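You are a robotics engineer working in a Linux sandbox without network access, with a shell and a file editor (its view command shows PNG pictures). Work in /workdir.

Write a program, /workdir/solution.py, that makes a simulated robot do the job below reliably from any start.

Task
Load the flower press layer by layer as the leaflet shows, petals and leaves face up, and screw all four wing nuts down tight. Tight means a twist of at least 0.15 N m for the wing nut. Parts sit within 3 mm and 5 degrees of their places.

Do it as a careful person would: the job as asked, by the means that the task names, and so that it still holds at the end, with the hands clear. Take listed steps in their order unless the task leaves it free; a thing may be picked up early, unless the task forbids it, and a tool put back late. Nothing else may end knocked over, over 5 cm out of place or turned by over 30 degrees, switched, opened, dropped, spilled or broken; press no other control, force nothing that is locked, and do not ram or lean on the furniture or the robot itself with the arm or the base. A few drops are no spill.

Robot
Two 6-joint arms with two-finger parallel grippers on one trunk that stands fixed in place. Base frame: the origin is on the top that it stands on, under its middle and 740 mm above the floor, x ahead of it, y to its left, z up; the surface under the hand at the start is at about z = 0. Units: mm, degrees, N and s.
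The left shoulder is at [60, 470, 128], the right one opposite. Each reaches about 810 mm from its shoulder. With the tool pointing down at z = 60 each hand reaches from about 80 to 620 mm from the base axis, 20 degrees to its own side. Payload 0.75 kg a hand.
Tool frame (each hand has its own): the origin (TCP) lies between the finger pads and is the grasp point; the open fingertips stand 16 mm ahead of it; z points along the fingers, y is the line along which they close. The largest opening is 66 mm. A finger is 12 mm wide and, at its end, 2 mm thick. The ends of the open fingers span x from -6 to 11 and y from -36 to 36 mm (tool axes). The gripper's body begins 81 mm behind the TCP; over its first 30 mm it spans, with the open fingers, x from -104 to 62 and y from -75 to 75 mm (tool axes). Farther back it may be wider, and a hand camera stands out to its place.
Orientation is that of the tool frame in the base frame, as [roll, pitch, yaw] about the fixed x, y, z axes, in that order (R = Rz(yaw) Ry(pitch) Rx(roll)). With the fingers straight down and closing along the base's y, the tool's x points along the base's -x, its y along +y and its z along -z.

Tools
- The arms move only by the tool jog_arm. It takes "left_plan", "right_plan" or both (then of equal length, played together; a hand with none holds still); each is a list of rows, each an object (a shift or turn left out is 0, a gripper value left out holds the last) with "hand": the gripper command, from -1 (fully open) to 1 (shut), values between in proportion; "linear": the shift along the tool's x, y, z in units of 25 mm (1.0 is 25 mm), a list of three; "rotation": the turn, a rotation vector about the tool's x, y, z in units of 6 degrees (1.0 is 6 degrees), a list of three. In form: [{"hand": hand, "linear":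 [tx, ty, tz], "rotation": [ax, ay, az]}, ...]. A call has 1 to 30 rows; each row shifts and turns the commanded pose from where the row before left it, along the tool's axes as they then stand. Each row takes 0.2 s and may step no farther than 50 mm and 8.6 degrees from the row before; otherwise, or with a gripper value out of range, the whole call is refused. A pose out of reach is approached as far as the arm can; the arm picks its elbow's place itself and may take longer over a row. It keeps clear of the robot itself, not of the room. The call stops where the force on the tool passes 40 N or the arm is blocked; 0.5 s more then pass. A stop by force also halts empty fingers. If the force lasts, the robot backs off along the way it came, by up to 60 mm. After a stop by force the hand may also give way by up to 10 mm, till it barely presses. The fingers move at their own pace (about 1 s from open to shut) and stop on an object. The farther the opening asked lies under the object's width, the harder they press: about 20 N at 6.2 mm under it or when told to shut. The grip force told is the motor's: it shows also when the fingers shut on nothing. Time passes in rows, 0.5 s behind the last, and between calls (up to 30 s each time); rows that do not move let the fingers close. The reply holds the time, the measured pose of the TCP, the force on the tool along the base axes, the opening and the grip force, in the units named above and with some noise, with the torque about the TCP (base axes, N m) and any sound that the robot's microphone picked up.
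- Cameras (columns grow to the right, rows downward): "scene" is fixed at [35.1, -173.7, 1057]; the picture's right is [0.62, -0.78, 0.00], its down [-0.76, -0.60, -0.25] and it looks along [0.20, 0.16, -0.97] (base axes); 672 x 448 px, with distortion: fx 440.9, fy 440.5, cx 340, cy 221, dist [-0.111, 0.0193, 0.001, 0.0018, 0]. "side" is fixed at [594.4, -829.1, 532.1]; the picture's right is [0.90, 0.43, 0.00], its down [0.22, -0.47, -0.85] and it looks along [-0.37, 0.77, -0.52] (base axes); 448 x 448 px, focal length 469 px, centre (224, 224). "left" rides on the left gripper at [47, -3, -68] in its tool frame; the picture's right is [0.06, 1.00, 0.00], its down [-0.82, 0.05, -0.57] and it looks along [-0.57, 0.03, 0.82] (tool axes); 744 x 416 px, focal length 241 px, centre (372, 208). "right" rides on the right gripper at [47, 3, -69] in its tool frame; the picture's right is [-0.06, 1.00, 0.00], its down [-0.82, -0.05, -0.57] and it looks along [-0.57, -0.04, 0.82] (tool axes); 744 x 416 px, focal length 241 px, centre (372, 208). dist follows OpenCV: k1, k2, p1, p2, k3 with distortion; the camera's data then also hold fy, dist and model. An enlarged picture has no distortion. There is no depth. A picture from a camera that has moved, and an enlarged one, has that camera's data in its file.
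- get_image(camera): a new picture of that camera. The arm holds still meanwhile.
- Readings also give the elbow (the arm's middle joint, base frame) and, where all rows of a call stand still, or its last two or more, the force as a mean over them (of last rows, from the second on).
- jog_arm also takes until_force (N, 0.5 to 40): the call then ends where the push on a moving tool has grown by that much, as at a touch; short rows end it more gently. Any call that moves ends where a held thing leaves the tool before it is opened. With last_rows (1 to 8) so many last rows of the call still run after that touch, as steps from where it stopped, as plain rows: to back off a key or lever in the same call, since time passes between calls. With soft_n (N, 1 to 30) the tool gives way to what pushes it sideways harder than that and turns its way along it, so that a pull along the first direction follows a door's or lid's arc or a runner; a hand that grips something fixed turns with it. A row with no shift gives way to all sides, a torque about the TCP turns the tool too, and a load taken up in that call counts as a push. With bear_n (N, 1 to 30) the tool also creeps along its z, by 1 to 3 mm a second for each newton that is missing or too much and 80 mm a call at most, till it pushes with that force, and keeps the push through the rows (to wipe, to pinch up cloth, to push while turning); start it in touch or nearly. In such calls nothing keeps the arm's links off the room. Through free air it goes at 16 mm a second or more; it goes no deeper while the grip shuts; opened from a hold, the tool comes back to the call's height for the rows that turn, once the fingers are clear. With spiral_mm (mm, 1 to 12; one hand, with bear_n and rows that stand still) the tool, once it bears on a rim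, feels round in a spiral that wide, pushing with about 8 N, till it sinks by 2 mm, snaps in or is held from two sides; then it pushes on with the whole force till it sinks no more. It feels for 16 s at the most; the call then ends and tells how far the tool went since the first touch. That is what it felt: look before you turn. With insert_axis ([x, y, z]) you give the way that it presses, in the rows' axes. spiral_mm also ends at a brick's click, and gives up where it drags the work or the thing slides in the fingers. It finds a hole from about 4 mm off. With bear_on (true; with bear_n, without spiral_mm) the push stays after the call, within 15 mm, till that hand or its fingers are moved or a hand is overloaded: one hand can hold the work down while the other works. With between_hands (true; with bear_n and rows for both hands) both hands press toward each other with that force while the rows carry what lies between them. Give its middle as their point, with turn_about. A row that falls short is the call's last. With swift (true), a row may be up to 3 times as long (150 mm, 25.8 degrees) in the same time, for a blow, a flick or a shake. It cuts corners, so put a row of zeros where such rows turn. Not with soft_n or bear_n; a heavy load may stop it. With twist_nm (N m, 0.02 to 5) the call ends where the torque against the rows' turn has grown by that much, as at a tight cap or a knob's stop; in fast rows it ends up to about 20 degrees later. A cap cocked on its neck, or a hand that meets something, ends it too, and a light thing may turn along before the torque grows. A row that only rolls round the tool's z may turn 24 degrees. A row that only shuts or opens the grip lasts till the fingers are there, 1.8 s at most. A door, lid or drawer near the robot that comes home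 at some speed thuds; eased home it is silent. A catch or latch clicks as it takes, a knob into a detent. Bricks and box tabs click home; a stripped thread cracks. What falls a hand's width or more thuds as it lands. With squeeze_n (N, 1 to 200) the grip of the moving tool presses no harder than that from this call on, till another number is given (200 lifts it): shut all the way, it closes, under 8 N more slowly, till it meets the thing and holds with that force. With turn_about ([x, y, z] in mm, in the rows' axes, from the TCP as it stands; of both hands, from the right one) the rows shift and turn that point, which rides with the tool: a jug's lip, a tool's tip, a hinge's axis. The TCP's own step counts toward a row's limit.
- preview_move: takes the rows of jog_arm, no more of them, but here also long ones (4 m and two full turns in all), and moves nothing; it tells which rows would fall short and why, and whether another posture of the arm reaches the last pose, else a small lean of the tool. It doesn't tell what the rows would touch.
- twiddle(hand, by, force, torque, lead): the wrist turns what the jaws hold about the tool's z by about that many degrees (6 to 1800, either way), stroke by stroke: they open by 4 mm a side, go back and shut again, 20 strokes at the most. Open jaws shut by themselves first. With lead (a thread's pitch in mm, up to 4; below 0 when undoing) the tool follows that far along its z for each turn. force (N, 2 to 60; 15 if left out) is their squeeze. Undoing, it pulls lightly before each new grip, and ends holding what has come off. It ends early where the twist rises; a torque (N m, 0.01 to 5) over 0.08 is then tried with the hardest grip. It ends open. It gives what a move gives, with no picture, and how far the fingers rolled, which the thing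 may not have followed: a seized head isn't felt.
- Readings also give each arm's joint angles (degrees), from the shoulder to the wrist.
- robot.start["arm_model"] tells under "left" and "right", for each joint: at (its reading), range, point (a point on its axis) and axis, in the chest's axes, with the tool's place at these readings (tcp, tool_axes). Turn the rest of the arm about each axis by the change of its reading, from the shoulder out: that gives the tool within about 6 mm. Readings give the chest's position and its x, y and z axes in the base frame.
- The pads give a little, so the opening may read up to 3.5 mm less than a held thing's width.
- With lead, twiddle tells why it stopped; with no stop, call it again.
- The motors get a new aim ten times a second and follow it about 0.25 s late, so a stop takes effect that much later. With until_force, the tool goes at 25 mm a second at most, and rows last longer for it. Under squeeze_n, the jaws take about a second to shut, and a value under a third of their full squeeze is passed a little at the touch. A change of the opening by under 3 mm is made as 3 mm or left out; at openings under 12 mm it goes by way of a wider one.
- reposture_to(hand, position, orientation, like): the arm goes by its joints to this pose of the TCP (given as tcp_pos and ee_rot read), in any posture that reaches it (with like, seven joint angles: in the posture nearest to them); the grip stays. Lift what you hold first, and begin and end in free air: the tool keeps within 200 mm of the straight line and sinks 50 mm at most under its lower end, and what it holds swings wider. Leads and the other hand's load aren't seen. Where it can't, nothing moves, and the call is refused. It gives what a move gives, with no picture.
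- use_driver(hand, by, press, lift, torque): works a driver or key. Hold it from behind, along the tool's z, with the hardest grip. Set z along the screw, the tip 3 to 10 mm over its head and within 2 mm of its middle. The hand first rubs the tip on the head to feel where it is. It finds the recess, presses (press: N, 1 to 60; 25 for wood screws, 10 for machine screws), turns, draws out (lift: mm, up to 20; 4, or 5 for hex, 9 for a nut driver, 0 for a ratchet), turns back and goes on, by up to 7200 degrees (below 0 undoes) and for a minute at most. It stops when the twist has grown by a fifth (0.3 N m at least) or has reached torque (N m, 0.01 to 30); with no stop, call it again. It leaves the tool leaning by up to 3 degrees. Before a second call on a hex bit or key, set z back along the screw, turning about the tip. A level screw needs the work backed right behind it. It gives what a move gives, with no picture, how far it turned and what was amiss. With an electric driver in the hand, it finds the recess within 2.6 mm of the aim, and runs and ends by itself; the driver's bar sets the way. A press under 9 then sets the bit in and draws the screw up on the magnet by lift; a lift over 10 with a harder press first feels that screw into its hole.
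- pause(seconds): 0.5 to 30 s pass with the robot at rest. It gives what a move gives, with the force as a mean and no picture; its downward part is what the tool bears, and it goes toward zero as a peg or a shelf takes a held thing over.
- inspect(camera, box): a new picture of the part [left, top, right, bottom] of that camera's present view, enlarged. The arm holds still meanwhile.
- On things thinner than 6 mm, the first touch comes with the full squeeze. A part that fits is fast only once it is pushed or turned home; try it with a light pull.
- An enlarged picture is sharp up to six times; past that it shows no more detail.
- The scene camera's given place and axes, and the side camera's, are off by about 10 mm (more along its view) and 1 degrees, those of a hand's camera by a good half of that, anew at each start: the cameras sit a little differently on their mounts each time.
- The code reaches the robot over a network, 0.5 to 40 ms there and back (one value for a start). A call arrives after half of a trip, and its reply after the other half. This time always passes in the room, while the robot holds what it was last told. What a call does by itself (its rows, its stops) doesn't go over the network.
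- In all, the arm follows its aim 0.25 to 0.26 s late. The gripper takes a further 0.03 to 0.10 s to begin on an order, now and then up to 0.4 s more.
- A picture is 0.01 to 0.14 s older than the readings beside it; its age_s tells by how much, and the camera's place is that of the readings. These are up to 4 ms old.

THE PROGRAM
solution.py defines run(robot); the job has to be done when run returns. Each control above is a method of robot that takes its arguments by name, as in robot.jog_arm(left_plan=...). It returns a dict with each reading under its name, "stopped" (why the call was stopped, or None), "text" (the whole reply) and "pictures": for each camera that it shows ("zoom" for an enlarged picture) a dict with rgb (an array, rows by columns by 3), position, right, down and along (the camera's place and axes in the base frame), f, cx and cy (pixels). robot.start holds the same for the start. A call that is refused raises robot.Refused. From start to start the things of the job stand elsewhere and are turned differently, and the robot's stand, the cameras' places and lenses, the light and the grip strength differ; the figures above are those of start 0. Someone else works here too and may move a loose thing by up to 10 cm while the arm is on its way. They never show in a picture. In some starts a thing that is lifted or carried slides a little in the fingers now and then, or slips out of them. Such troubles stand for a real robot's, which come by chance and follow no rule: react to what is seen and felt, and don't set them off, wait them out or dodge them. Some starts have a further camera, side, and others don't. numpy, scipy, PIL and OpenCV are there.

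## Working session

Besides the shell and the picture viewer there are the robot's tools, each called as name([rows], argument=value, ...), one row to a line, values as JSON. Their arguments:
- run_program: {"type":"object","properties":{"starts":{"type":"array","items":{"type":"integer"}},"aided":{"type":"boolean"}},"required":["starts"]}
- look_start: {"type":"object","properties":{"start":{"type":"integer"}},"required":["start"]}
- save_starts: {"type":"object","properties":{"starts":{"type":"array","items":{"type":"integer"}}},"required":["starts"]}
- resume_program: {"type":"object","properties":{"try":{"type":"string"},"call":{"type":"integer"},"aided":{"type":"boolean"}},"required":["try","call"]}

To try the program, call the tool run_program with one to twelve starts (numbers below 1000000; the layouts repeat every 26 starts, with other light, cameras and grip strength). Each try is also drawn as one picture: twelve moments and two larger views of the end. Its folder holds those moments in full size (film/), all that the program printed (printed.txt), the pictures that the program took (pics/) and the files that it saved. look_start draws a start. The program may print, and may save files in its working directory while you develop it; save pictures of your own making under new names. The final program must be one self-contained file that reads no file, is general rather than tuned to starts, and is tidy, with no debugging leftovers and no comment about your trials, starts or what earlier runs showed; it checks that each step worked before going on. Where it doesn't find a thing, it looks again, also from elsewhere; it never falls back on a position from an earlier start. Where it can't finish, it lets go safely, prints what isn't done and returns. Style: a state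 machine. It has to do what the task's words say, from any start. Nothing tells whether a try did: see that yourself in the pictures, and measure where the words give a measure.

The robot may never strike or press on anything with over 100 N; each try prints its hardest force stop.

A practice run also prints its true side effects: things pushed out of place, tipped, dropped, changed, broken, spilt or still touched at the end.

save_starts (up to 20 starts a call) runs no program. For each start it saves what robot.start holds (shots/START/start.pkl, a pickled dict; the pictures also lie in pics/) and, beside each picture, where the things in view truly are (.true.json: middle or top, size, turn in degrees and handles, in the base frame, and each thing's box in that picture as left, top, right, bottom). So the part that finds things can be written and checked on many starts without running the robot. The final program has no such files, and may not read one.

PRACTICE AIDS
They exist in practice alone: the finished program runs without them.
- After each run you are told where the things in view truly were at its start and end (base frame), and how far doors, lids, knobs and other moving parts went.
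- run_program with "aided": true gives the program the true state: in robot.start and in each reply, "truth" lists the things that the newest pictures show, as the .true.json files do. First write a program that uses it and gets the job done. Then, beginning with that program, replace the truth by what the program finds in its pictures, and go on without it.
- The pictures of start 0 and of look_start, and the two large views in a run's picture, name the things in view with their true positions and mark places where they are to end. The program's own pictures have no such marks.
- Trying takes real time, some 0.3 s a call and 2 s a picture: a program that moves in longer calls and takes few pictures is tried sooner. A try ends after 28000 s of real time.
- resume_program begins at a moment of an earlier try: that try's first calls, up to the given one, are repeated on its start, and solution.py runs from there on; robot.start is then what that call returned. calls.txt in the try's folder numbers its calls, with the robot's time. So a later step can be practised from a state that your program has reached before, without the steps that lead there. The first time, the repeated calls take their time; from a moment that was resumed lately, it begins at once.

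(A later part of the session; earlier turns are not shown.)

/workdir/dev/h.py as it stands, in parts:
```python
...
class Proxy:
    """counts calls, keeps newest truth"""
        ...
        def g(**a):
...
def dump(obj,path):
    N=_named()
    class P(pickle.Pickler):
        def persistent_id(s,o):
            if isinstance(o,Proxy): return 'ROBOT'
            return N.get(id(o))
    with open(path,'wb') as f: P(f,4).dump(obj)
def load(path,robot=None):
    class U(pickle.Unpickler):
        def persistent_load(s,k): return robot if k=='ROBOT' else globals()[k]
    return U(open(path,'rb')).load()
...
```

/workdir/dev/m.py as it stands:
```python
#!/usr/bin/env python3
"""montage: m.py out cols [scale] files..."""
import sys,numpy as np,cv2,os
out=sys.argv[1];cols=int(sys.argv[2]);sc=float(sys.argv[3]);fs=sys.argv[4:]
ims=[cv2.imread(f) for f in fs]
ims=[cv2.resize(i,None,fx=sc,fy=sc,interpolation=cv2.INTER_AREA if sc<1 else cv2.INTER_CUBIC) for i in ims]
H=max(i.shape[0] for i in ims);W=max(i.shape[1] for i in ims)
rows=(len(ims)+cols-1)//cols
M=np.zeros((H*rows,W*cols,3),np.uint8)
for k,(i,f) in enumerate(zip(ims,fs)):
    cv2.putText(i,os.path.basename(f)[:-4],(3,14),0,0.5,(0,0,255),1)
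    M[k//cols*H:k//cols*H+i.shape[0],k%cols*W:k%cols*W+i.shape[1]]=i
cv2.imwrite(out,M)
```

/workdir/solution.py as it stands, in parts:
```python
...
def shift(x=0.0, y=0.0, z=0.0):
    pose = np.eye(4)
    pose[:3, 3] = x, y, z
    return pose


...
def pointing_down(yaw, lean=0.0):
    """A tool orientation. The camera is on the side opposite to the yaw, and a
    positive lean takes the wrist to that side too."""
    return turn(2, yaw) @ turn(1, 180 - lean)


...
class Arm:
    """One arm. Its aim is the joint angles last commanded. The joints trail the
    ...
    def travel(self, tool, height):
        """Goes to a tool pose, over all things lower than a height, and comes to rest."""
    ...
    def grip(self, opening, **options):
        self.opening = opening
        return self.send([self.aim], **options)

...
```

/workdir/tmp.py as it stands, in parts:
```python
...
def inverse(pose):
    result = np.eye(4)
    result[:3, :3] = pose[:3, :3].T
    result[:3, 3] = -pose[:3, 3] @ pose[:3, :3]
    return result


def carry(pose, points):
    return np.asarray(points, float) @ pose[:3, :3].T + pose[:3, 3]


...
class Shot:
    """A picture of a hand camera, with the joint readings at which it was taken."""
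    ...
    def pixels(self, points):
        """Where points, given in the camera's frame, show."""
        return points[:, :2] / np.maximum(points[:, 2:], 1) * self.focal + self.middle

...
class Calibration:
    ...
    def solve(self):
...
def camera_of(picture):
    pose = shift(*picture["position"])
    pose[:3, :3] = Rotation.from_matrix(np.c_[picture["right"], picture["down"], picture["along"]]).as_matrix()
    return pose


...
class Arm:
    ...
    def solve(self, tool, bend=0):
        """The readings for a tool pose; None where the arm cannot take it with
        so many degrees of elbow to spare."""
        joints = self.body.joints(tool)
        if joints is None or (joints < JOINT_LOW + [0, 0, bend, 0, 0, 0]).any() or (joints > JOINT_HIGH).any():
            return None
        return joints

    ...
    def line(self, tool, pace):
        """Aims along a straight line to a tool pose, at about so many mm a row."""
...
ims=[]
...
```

```bash
cd /workdir; head -22 runs/033_start9/printed.txt
```

```text
up 1188.0 j6 60.2 lag 0.3 Tz 0.03 rel -155.0 see -132.5 z65.11 s0.9 22.0
p 1189.5 j6 60.2 lag 0.3 Tz 0.03 rel -150.0 see -127.4 z64.88 s0.9 22.0
p 1191.1 j6 60.2 lag 0.3 Tz 0.03 rel -149.0 see -126.1 z64.46 s0.9 22.0
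p 1192.7 j6 60.2 lag 0.3 Tz 0.03 rel -149.0 see -126.1 z64.03 s0.9 22.0
p 1194.3 j6 60.2 lag 0.3 Tz 0.03 rel -149.0 see -126.1 z63.71 s1.0 22.0
p 1195.9 j6 60.2 lag 0.3 Tz 0.03 rel -149.0 see -126.0 z63.33 s0.9 22.0
p 1197.4 j6 60.2 lag 0.3 Tz 0.03 rel -149.0 see -126.0 z62.98 s0.9 22.0
p 1199.0 j6 60.2 lag 0.3 Tz 0.03 rel -149.0 see -126.0 z62.76 s1.0 22.0
p 1200.6 j6 60.2 lag 0.3 Tz 0.03 rel -149.0 see -126.0 z62.56 s1.0 22.0
over 1205.2 j6 6.3 lag 0.3 Tz -0.04 rel -147.0 see -124.4 z63.32 s0.8 22.0
over 1209.9 j6 4.2 lag 0.0 Tz -0.01 rel -147.0 see -124.6 z63.65 s0.9 22.0
shut 12.7 1213.2 j6 4.3 lag -0.2 Tz 0.01 rel -147.0 see -123.4 z64.46 s0.9 22.0
back 1214.4 j6 -4.0 lag 0.5 Tz -0.06 rel -146.0 see -123.3 z64.75 s0.8 22.0
back 1215.6 j6 -12.6 lag 0.9 Tz -0.14 rel -145.0 see -122.5 z64.71 s0.8 22.0
back 1216.8 j6 -21.7 lag 0.7 Tz -0.07 rel -143.0 see -120.2 z64.46 s0.9 22.0
back 1217.9 j6 -31.2 lag 0.2 Tz -0.13 rel -133.0 see -110.8 z64.60 s0.8 22.0
back 1219.1 j6 -39.9 lag 0.6 Tz -0.06 rel -125.0 see -102.2 z64.63 s0.9 22.0
back 1220.2 j6 -48.9 lag 0.6 Tz -0.07 rel -116.0 see -93.2 z64.46 s0.9 22.0
back 1221.4 j6 -57.9 lag 0.5 Tz -0.03 rel -107.0 see -84.1 z64.34 s0.8 22.0
back 1222.7 j6 -67.1 lag 0.4 Tz -0.03 rel -98.0 see -89.7 z64.35 s0.7 22.0
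fwd 1223.8 j6 -59.0 lag -0.5 Tz 0.06 rel -105.0 see -82.8 z64.41 s0.9 22.0
fwd 1225.0 j6 -49.9 lag -0.4 Tz 0.01 rel -114.0 see -91.9 z64.38 s0.8 22.0
```

```bash
cd /workdir; cat > dev/g1.py <<'EOF'
def run(robot):
    robot=Proxy(robot); a=Arm(robot,'right'); out=[]
    P=np.array([420,-430,330.]); eye=np.array([594.4,-829.1,532.1]); d=np.degrees(np.arctan2(*(P-eye)[1::-1]))
    for yaw,gap in((d-90,66),(d,66),(d,44),(d,14)):
        a.travel(shift(*P)@pointing_down(yaw),300); a.grip(gap)
        p=robot.get_image(camera='side')['pictures']['side']; out.append((p,a.tool,gap))
        p=robot.inspect(camera='side',box=[60,0,388,328])['pictures']['zoom']; out.append((p,a.tool,gap))
    pickle.dump(out,open('g.pkl','wb'))
EOF
cat src/[a-e]_*.py dev/h.py dev/g1.py > solution.py; python3 -c "import solution"
```

```text
(no output)
```

run_program(starts=[0], aided=true)

```text
start 0: the program ran to its end; ended at 17 s after 19 calls; force stops 0; side effects: none; picture: runs/034_start0/film.png
truly, at the start (base frame, mm): press base middle [299.0, -99.0, 37.0], turned -4.0 degrees; press card middle [181.0, 56.0, 18.0], turned 9.0 degrees; blotter middle [338.0, 177.0, 17.0], turned 9.0 degrees; press card middle [165.0, 144.0, 18.0], turned 11.0 degrees; blotter middle [305.0, 354.0, 17.0], turned 12.0 degrees; press card middle [148.0, 233.0, 18.0], turned 12.0 degrees; blotter middle [354.0, 88.0, 17.0], turned 12.0 degrees; press card middle [132.0, 321.0, 18.0], turned 9.0 degrees; press pad middle [321.0, 265.0, 19.0], turned 11.0 degrees; top board middle [465.0, -259.0, 19.0], turned -82.0 degrees; collar middle [464.0, -47.0, 5.0], turned -123.0 degrees; collar middle [186.0, -185.0, 5.0], turned -80.0 degrees; collar middle [292.0, -318.0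, 5.0], turned -16.0 degrees; collar middle [274.0, -276.0, 5.0], turned -7.0 degrees; wing nut middle [129.0, -61.0, 7.0], turned 88.0 degrees; wing nut middle [191.0, -244.0, 7.0], turned -99.0 degrees
truly, at the end (base frame, mm): press base middle [299.0, -99.0, 37.0], turned -4.0 degrees; press card middle [181.0, 56.0, 18.0], turned 9.0 degrees; blotter middle [338.0, 177.0, 17.0], turned 9.0 degrees; press card middle [165.0, 144.0, 18.0], turned 11.0 degrees; blotter middle [305.0, 354.0, 17.0], turned 12.0 degrees; press card middle [148.0, 233.0, 18.0], turned 12.0 degrees; blotter middle [354.0, 88.0, 17.0], turned 12.0 degrees; press card middle [132.0, 321.0, 18.0], turned 9.0 degrees; press pad middle [321.0, 265.0, 19.0], turned 11.0 degrees; top board middle [465.0, -259.0, 19.0], turned -82.0 degrees; collar middle [464.0, -47.0, 5.0], turned -123.0 degrees; collar middle [186.0, -185.0, 5.0], turned -80.0 degrees; collar middle [292.0, -318.0, 5.0], turned -16.0 degrees; collar middle [274.0, -276.0, 5.0], turned -7.0 degrees; wing nut middle [129.0, -61.0, 7.0], turned 88.0 degrees; wing nut middle [191.0, -244.0, 7.0], turned -99.0 degrees
```

```bash
cd /workdir; cat > dev/g2.py <<'EOF'
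out=pickle.load(open(sorted(glob.glob('runs/*/g.pkl'))[-1],'rb')); ims=[]
for p,T,gap in out[::2]:
    s=Shot(p,None,camera_of(p)); im=cv2.resize(s.rgb[...,::-1],None,fx=2,fy=2,interpolation=cv2.INTER_CUBIC); im=(255*(im/255.)**.55).astype(np.uint8)
    V=inverse(s.camera)@T; ax=0 if abs(V[0,0])>abs(V[0,1]) else 1
    def px(u,z):
        q=np.zeros(3); q[ax]=u; q[2]=z; return tuple(np.rint(s.pixels(carry(V,[q]))[0]*2+.5).astype(int))
    for u in range(-100,101,25): cv2.line(im,px(u,16),px(u,-200),(0,255,255) if u==0 else (255,0,0),1); cv2.putText(im,str(u),px(u,30),0,.35,(0,0,255))
    for z in (16,0,-25,-50,-75,-100,-125,-150,-200): cv2.line(im,px(-100,z),px(100,z),(255,0,0),1); cv2.putText(im,str(z),px(110,z),0,.4,(0,0,255))
    ims.append(im[0:620,130:770])
cv2.imwrite('v/a.jpg',np.vstack([np.hstack(ims[:2]),np.hstack(ims[2:])]))
EOF
cat src/[a-e]_*.py dev/h.py dev/g2.py > tmp.py; python3 tmp.py
```

```text
(no output)
```

View /workdir/v/a.jpg

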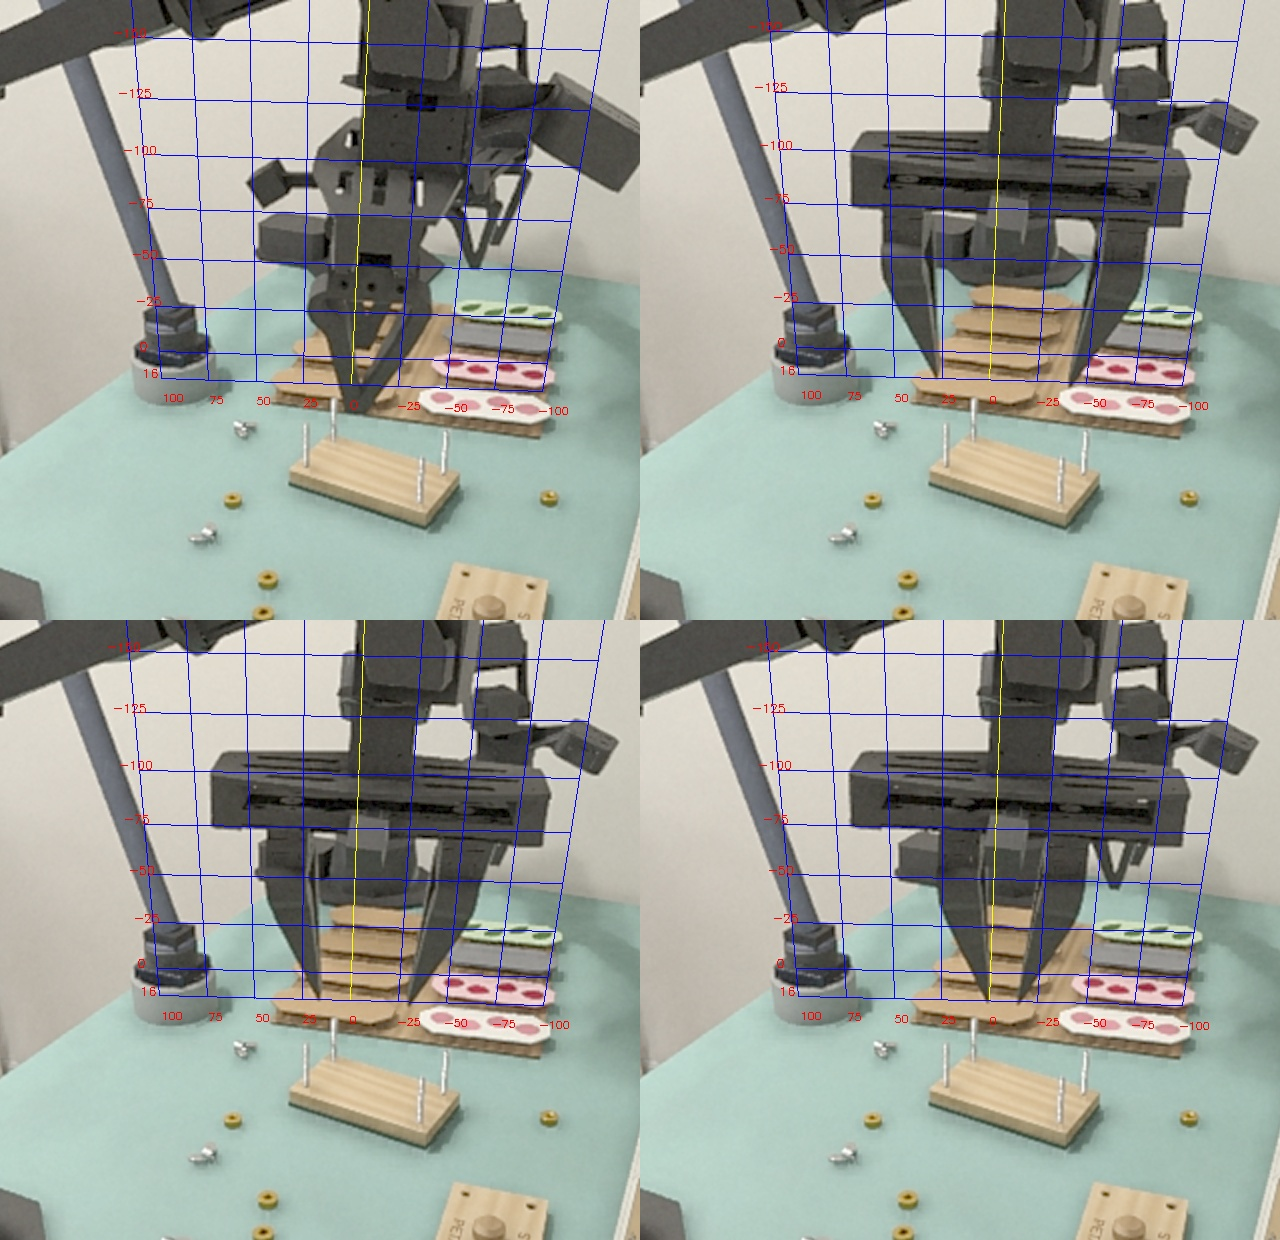

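```bash
cd /workdir; cat > dev/g3.py <<'EOF'
out=pickle.load(open(sorted(glob.glob('runs/*/g.pkl'))[-1],'rb')); ims=[]
p,T,gap=out[0]
s=Shot(p,None,camera_of(p)); im=cv2.resize(s.rgb[...,::-1],None,fx=2,fy=2,interpolation=cv2.INTER_CUBIC); im=(255*(im/255.)**.55).astype(np.uint8)
V=inverse(s.camera)@T@shift(-8,0,0)
def px(u,z): return tuple(np.rint(s.pixels(carry(V,[[u,0,z]]))[0]*2+.5).astype(int))
for u in range(-175,101,25): cv2.line(im,px(u,16),px(u,-175),(0,255,255) if u==0 else (255,0,0),1); cv2.putText(im,str(u),px(u,30),0,.35,(0,0,255))
for z in (16,0,-25,-50,-75,-100,-125,-150,-175): cv2.line(im,px(-175,z),px(100,z),(255,0,0),1); cv2.putText(im,str(z),px(110,z),0,.4,(0,0,255))
b=cv2.imread(sorted(glob.glob('runs/034_start0/film/*'))[-3]); b=cv2.resize(b,None,fx=500/b.shape[0],fy=500/b.shape[0])
cv2.imwrite('v/a.jpg',np.hstack([im[:500],(255*(b/255.)**.55).astype(np.uint8)]))
import json
st=pickle.load(open('shots/0/start.pkl','rb'))
def plane(name,pts):
    p=st['pictures'][name]; C=camera_of(p); K=np.array([[p['f'],0,p['cx']],[0,p['f'],p['cy']],[0,0,1]])
    u=cv2.undistortPoints(np.array(pts,float)[:,None],K,np.array(p.get('dist',[0]*5),float))[:,0]
    r=np.c_[u,[1,1]]@C[:3,:3].T; n=np.cross(*r); return n,n@C[:3,3]
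A=plane('scene',[(255,291),(130,341)]); B=plane('side',[(153,160),(103,0)])
for z in(50,200,350,500): print(z,np.linalg.solve([A[0],B[0],[0,0,1]],[A[1],B[1],z]))
EOF
cat src/[a-e]_*.py dev/h.py dev/g3.py > tmp.py; python3 tmp.py; python3 dev/m.py v/b.jpg 4 0.5 shots/{1,2,4,5,7,8,12,13,20,22,23,25}/pics/000_scene.png
```

```text
50 [11.76 25.72 50.  ]
200 [-19.04  15.08 200.  ]
350 [-49.84   4.44 350.  ]
500 [-80.63  -6.2  500.  ]
```

View /workdir/v/a.jpg

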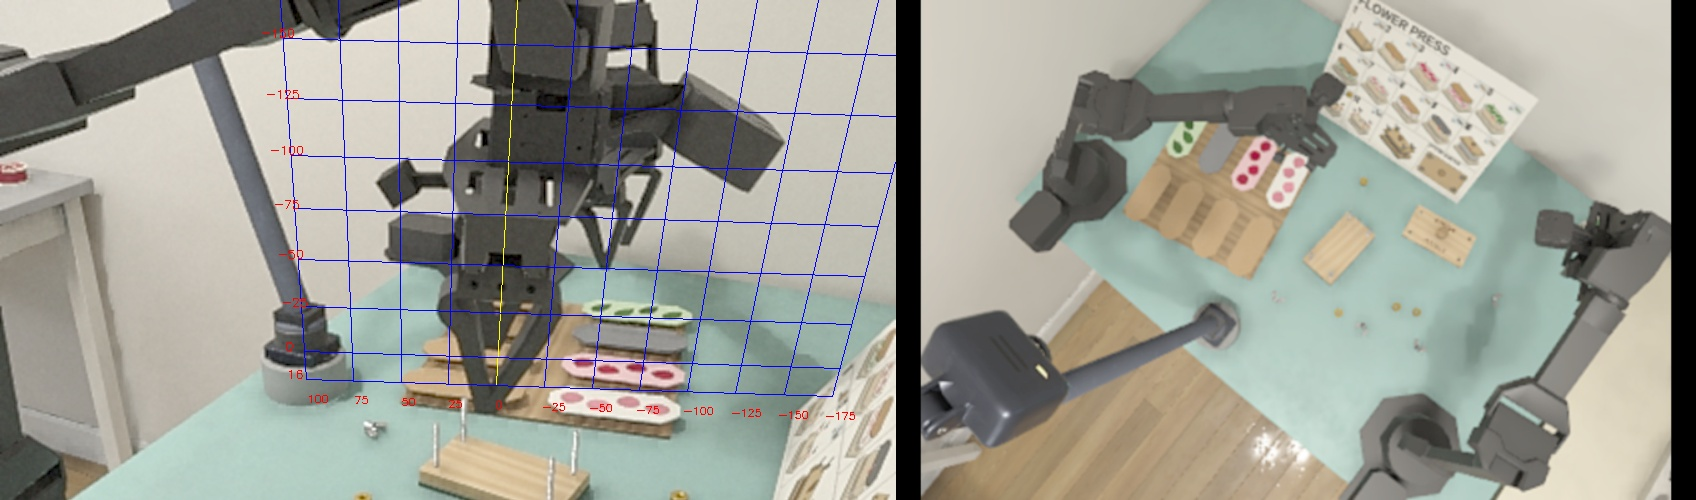

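View /workdir/v/b.jpg

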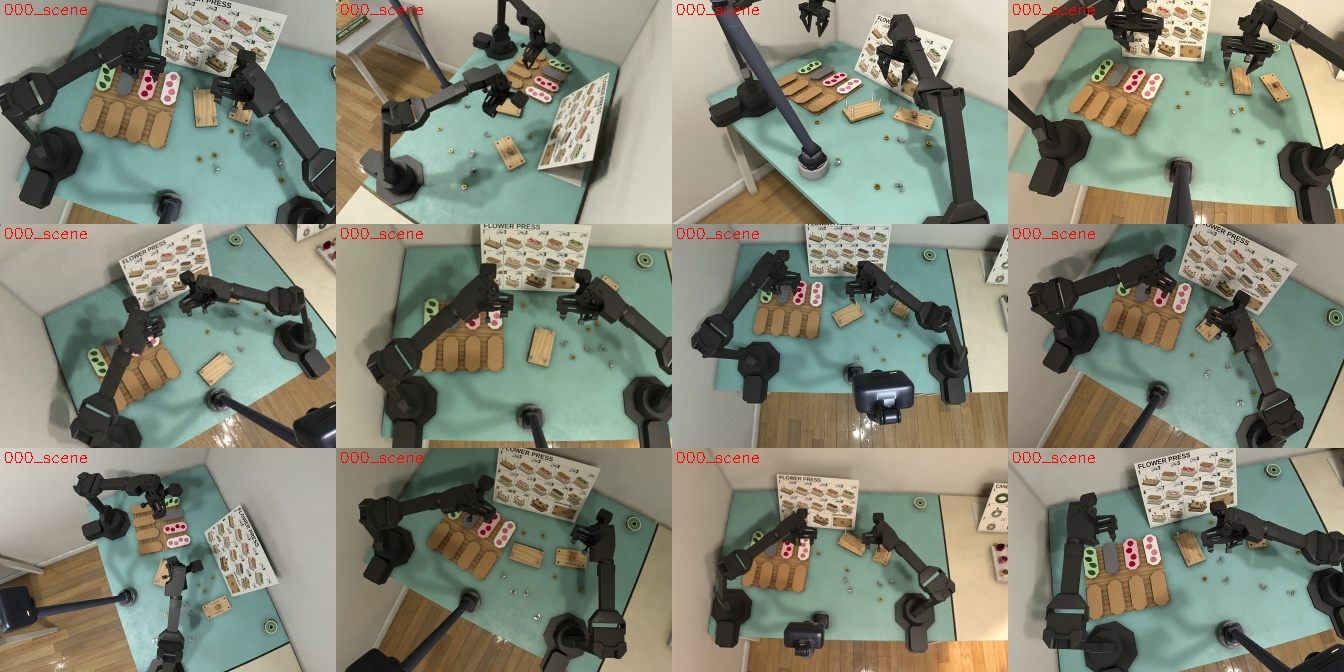

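```bash
cd /workdir; ls runs/024_start*/*.pkl; cat > dev/k1.py <<'EOF'
ims=[]
for f in sorted(glob.glob('runs/024_start*/data_*.pkl')):
    d=load(f)
    for s in d['survey'][1::3]:
        s.colours=np.log(cv2.GaussianBlur(s.rgb.astype(np.float32),(0,0),.8)+12)
        w=s.colours[...,0]-s.colours[...,1]; m=np.percentile(w[s.clear>0],20); print(f,np.percentile(w[s.clear>0],[2,10,20,35,50]))
        ims.append(np.vstack([s.rgb[...,::-1],cv2.applyColorMap(np.clip((w-m)/.5*255+60,0,255).astype(np.uint8),cv2.COLORMAP_JET)]))
ims=[cv2.resize(i,None,fx=.6,fy=.6,interpolation=cv2.INTER_AREA) for i in ims[:8]]
cv2.imwrite('v/a.jpg',np.vstack([np.hstack(ims[i:i+4]) for i in range(0,len(ims)-3,4)]))
EOF
cat src/[a-f]_*.py dev/h.py dev/k1.py > tmp.py; python3 tmp.py
```

```text
runs/024_start5/data_52.pkl
runs/024_start5/data_52.pkl [-0.25 -0.24 -0.24 -0.23 -0.22]
runs/024_start5/data_52.pkl [-0.24 -0.22 -0.21 -0.2  -0.19]
runs/024_start5/data_52.pkl [-0.24 -0.23 -0.22 -0.22 -0.21]
runs/024_start5/data_52.pkl [-0.24 -0.23 -0.23 -0.22 -0.21]
```

View /workdir/v/a.jpg

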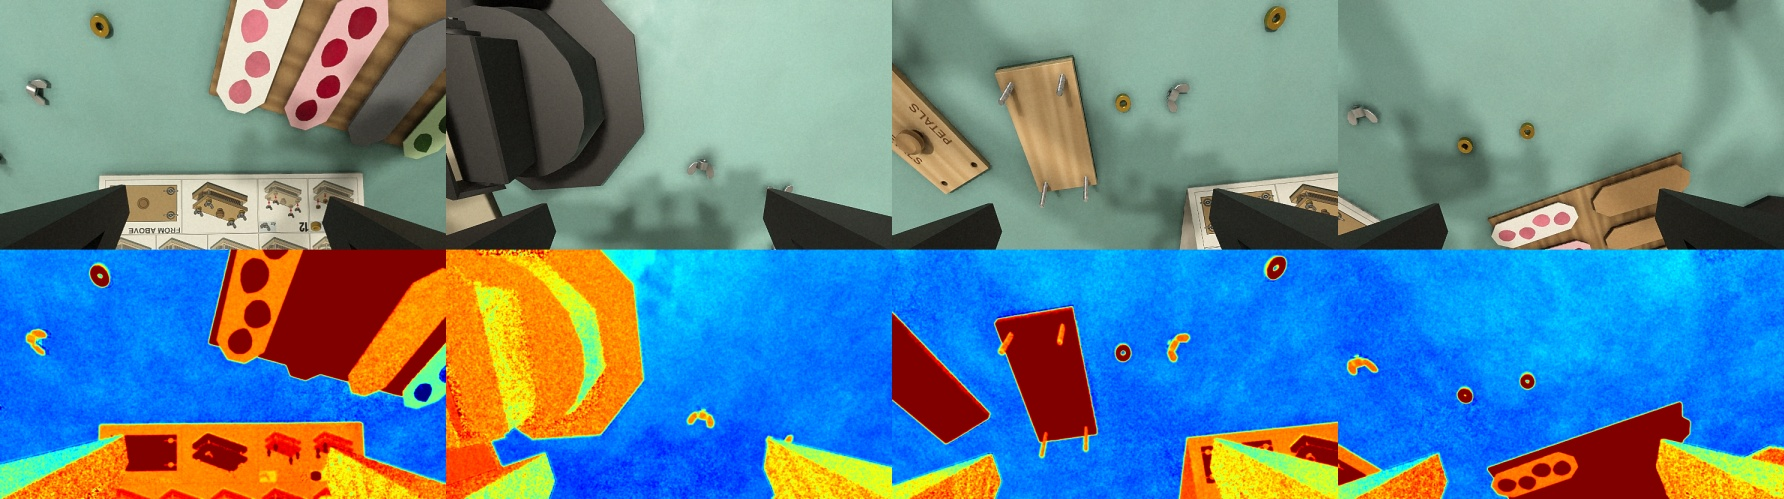

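```bash
cd /workdir; ls; ls src dev; wc -l src/* dev/*; cat src/a_geometry.py src/b_things.py
```

```text
a2.py
a3.py
dev
lay.py
mont.py
pics
runs
shots
solution.py
src
start0
t1.py
t2.py
t3.py
t4.py
t5.py
t6.py
t7.py
t8.py
t9.py
tmp.py
tr.py
v
dev:
base0.py
bot1.py
c1.py
c2.py
e1.py
e2.py
e3.py
e4.py
e5.py
f1.py
f2.py
f3.py
f4.py
f4b.py
f5.py
f6.py
f7.py
f8.py
g1.py
g2.py
g3.py
h.py
k1.py
kin.py
m.py
n0.py
n1.py
n2.py
n3.py
n4.py
n5.py
n6.py
n7.py
n8.py
ov.py
p0.py
p1.py
p2.py
p3.py
p4.py
plot.py
vis0.py
x.py

src:
a_geometry.py
b_things.py
c_shot.py
d_kin.py
e_arm.py
f_find.py
   136 src/a_geometry.py
    51 src/b_things.py
   170 src/c_shot.py
   130 src/d_kin.py
   195 src/e_arm.py
    64 src/f_find.py
    25 dev/base0.py
    44 dev/bot1.py
    40 dev/c1.py
    88 dev/c2.py
    18 dev/e1.py
    19 dev/e2.py
    23 dev/e3.py
    30 dev/e4.py
     7 dev/e5.py
    10 dev/f1.py
    26 dev/f2.py
    35 dev/f3.py
    23 dev/f4.py
    15 dev/f4b.py
    13 dev/f5.py
    18 dev/f6.py
     6 dev/f7.py
    14 dev/f8.py
     8 dev/g1.py
    10 dev/g2.py
    17 dev/g3.py
    46 dev/h.py
     9 dev/k1.py
    38 dev/kin.py
    13 dev/m.py
    35 dev/n0.py
    19 dev/n1.py
    32 dev/n2.py
    22 dev/n3.py
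    19 dev/n4.py
    13 dev/n5.py
    22 dev/n6.py
     9 dev/n7.py
    25 dev/n8.py
    46 dev/ov.py
    16 dev/p0.py
    52 dev/p1.py
    63 dev/p2.py
    52 dev/p3.py
    37 dev/p4.py
    12 dev/plot.py
    56 dev/vis0.py
    65 dev/x.py
  1936 total
import itertools

import cv2
import numpy as np
from scipy.spatial import ConvexHull
from scipy.spatial.transform import Rotation

cv2.setNumThreads(1)

# ---------------------------------------------------------------------------
# Geometry. Poses are 4 x 4 matrices; lengths are in mm, angles in degrees.
# A twist is a shift followed by a rotation vector in radians.
# ---------------------------------------------------------------------------
UP = np.array([0.0, 0.0, 1.0])
DEG = np.pi / 180


def turn(axis, angle):
    """The pose that turns by an angle about the x (0), y (1) or z (2) axis."""
    c, s = np.cos(angle * DEG), np.sin(angle * DEG)
    i, j = (axis + 1) % 3, (axis + 2) % 3
    pose = np.eye(4)
    pose[i, i], pose[i, j], pose[j, i], pose[j, j] = c, -s, s, c
    return pose


def shift(x=0.0, y=0.0, z=0.0):
    pose = np.eye(4)
    pose[:3, 3] = x, y, z
    return pose


def level(x, y, z, yaw):
    """The pose of a thing that stands level."""
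    return shift(x, y, z) @ turn(2, yaw)


def inverse(pose):
    result = np.eye(4)
    result[:3, :3] = pose[:3, :3].T
    result[:3, 3] = -pose[:3, 3] @ pose[:3, :3]
    return result


def carry(pose, points):
    return np.asarray(points, float) @ pose[:3, :3].T + pose[:3, 3]


def from_twist(twist):
    pose = shift(*twist[:3])
    pose[:3, :3] = cv2.Rodrigues(np.array(twist[3:], float))[0]
    return pose


def to_twist(pose):
    return np.r_[pose[:3, 3], Rotation.from_matrix(pose[:3, :3]).as_rotvec()]


def adjoint(pose):
    """Takes twists from a frame's own axes to those in which its pose is given."""
    axes = pose[:3, :3]
    return np.block([[axes, np.cross(pose[:3, 3], axes.T).T], [np.zeros((3, 3)), axes]])


def yaw_of(pose):
    return np.arctan2(pose[1, 0], pose[0, 0]) / DEG


def tilt_of(pose):
    return np.arccos(np.clip(pose[2, 2], -1, 1)) / DEG


def wrap(angle, period=360.0):
    return (angle + period / 2) % period - period / 2


def apart(a, b):
    """The horizontal distance between two poses or points."""
    a, b = (p[:2, 3] if np.ndim(p) == 2 else np.asarray(p)[:2] for p in (a, b))
    return np.hypot(*(a - b))


def pointing_down(yaw, lean=0.0):
    """A tool orientation. The camera is on the side opposite to the yaw, and a
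    positive lean takes the wrist to that side too."""
    return turn(2, yaw) @ turn(1, 180 - lean)


def rectangle(a, b):
    return np.array([(a, -b), (a, b), (-a, b), (-a, -b)], float)


def circle(radius, count=32):
    angles = np.arange(count) * 2 * np.pi / count
    return radius * np.c_[np.cos(angles), np.sin(angles)]


def at_height(outline, z):
    return np.c_[outline, np.full(len(outline), z)]


class Solid:
    """A convex body, given by its outlines at several heights."""

    def __init__(self, *layers, place=np.eye(4)):
        corners = carry(place, np.vstack([at_height(*layer) for layer in layers]))
        hull = ConvexHull(corners)
        self.corners = corners[hull.vertices]
        self.planes = np.unique(hull.equations.round(5), axis=0)

    def hides(self, eye, points, margin):
        """Tells for each point whether the body, grown by a margin, lies before it."""
        near = self.planes[:, :3] @ eye + self.planes[:, 3] - margin
        far = points @ self.planes[:, :3].T + self.planes[:, 3] - margin
        crossing = near / np.where(near == far, 1e-9, near - far)
        enter = np.where((near > 0) & (far <= 0), crossing, 0).max(1)
        leave = np.where((near <= 0) & (far > 0), crossing, 1).min(1)
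        return (enter < leave) & ~((near > 0) & (far > 0)).any(1)


def prism(outline, bottom, top, place=np.eye(4)):
    return Solid((outline, bottom), (outline, top), place=place)


class Shape:
    """What a camera sees of a thing: the outlines of its convex solids, and
    rims (outline, height), which show from above. Screens hide what lies
    behind them, but their own edges do not count."""

    def __init__(self, solids, rims=(), screens=()):
        self.solids, self.screens = solids, list(screens)
        self.rims = [at_height(*rim) for rim in rims]
        self.corners = np.vstack([solid.corners for solid in solids])

    def hides(self, eye, points, margin):
        return np.any([solid.hides(eye, points, margin) for solid in self.solids + self.screens], axis=0)


# ---------------------------------------------------------------------------
# The parts of the press, each with its origin under its middle, and the hand
# ---------------------------------------------------------------------------
STUDS = rectangle(62, 28)
STUD_TOP = 73.3
BASE_TOP = 22.2
BOARD_THICKNESS = 13.0
COLLAR_HEIGHT = 9.0
PLANK = rectangle(75, 41)
SHEET = np.array([(73, -11), (73, 11), (54, 30), (-54, 30),
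                  (-73, 11), (-73, -11), (-54, -30), (54, -30)], float)
WING = np.array([(6.3, 2.8), (11.2, 4.5), (16, 11.3), (16.35, 16.2), (14, 19), (9.2, 18), (5.1, 8.9)])
OPEN = 66.0
FINGERTIP = 16.0


def ring(radius, height, bevel=0.35):
    return Solid((circle(radius - bevel), 0), (circle(radius), bevel),
                 (circle(radius), height - bevel), (circle(radius - bevel), height))


def stud(place, bottom):
    return Solid((circle(3, 16), bottom), (circle(3, 16), STUD_TOP - 1.7), (circle(2.05, 16), STUD_TOP),
                 place=shift(*place))


def sheet(thickness):
    return Shape([prism(SHEET, 0, thickness)], [(SHEET, thickness)])


BASE = Shape([prism(PLANK, 0, 8.7), prism(PLANK, 8.7, BASE_TOP)] + [stud(place, BASE_TOP) for place in STUDS],
             [(PLANK, BASE_TOP)])
BOARD = Shape([prism(PLANK, 0, BOARD_THICKNESS),
               Solid((circle(8), 19.5), (circle(13), 24.5), (circle(13), 34.5), (circle(8.5), 38.5))],
              [(PLANK, BOARD_THICKNESS)])
COLLAR = Shape([ring(9, COLLAR_HEIGHT)], [(circle(8.65), COLLAR_HEIGHT), (circle(4.5), COLLAR_HEIGHT)])
NUT = Shape([ring(7.05, 9.1)] + [prism(WING, -1.45, 1.45, turn(2, side) @ turn(0, 90)) for side in (0, 180)])


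def fingers(gap, with_roots=False):
    """The fingers in the tool's frame."""
    def section(back, front, inner, outer, side):
        return np.array([(x, side * (gap / 2 + y)) for x in (back, front) for y in (inner, outer)])

    solids = [Solid((section(-1.0, 8.8, 0, 1.8, side), FINGERTIP), (section(-17.7, 15.1, 4.3, 29.5, side), -30))
              for side in (1, -1)]
    if with_roots:
        solids += [prism(section(-30, 20, 6, 120, side), -58, -27) for side in (1, -1)]
    return Shape(solids)
```

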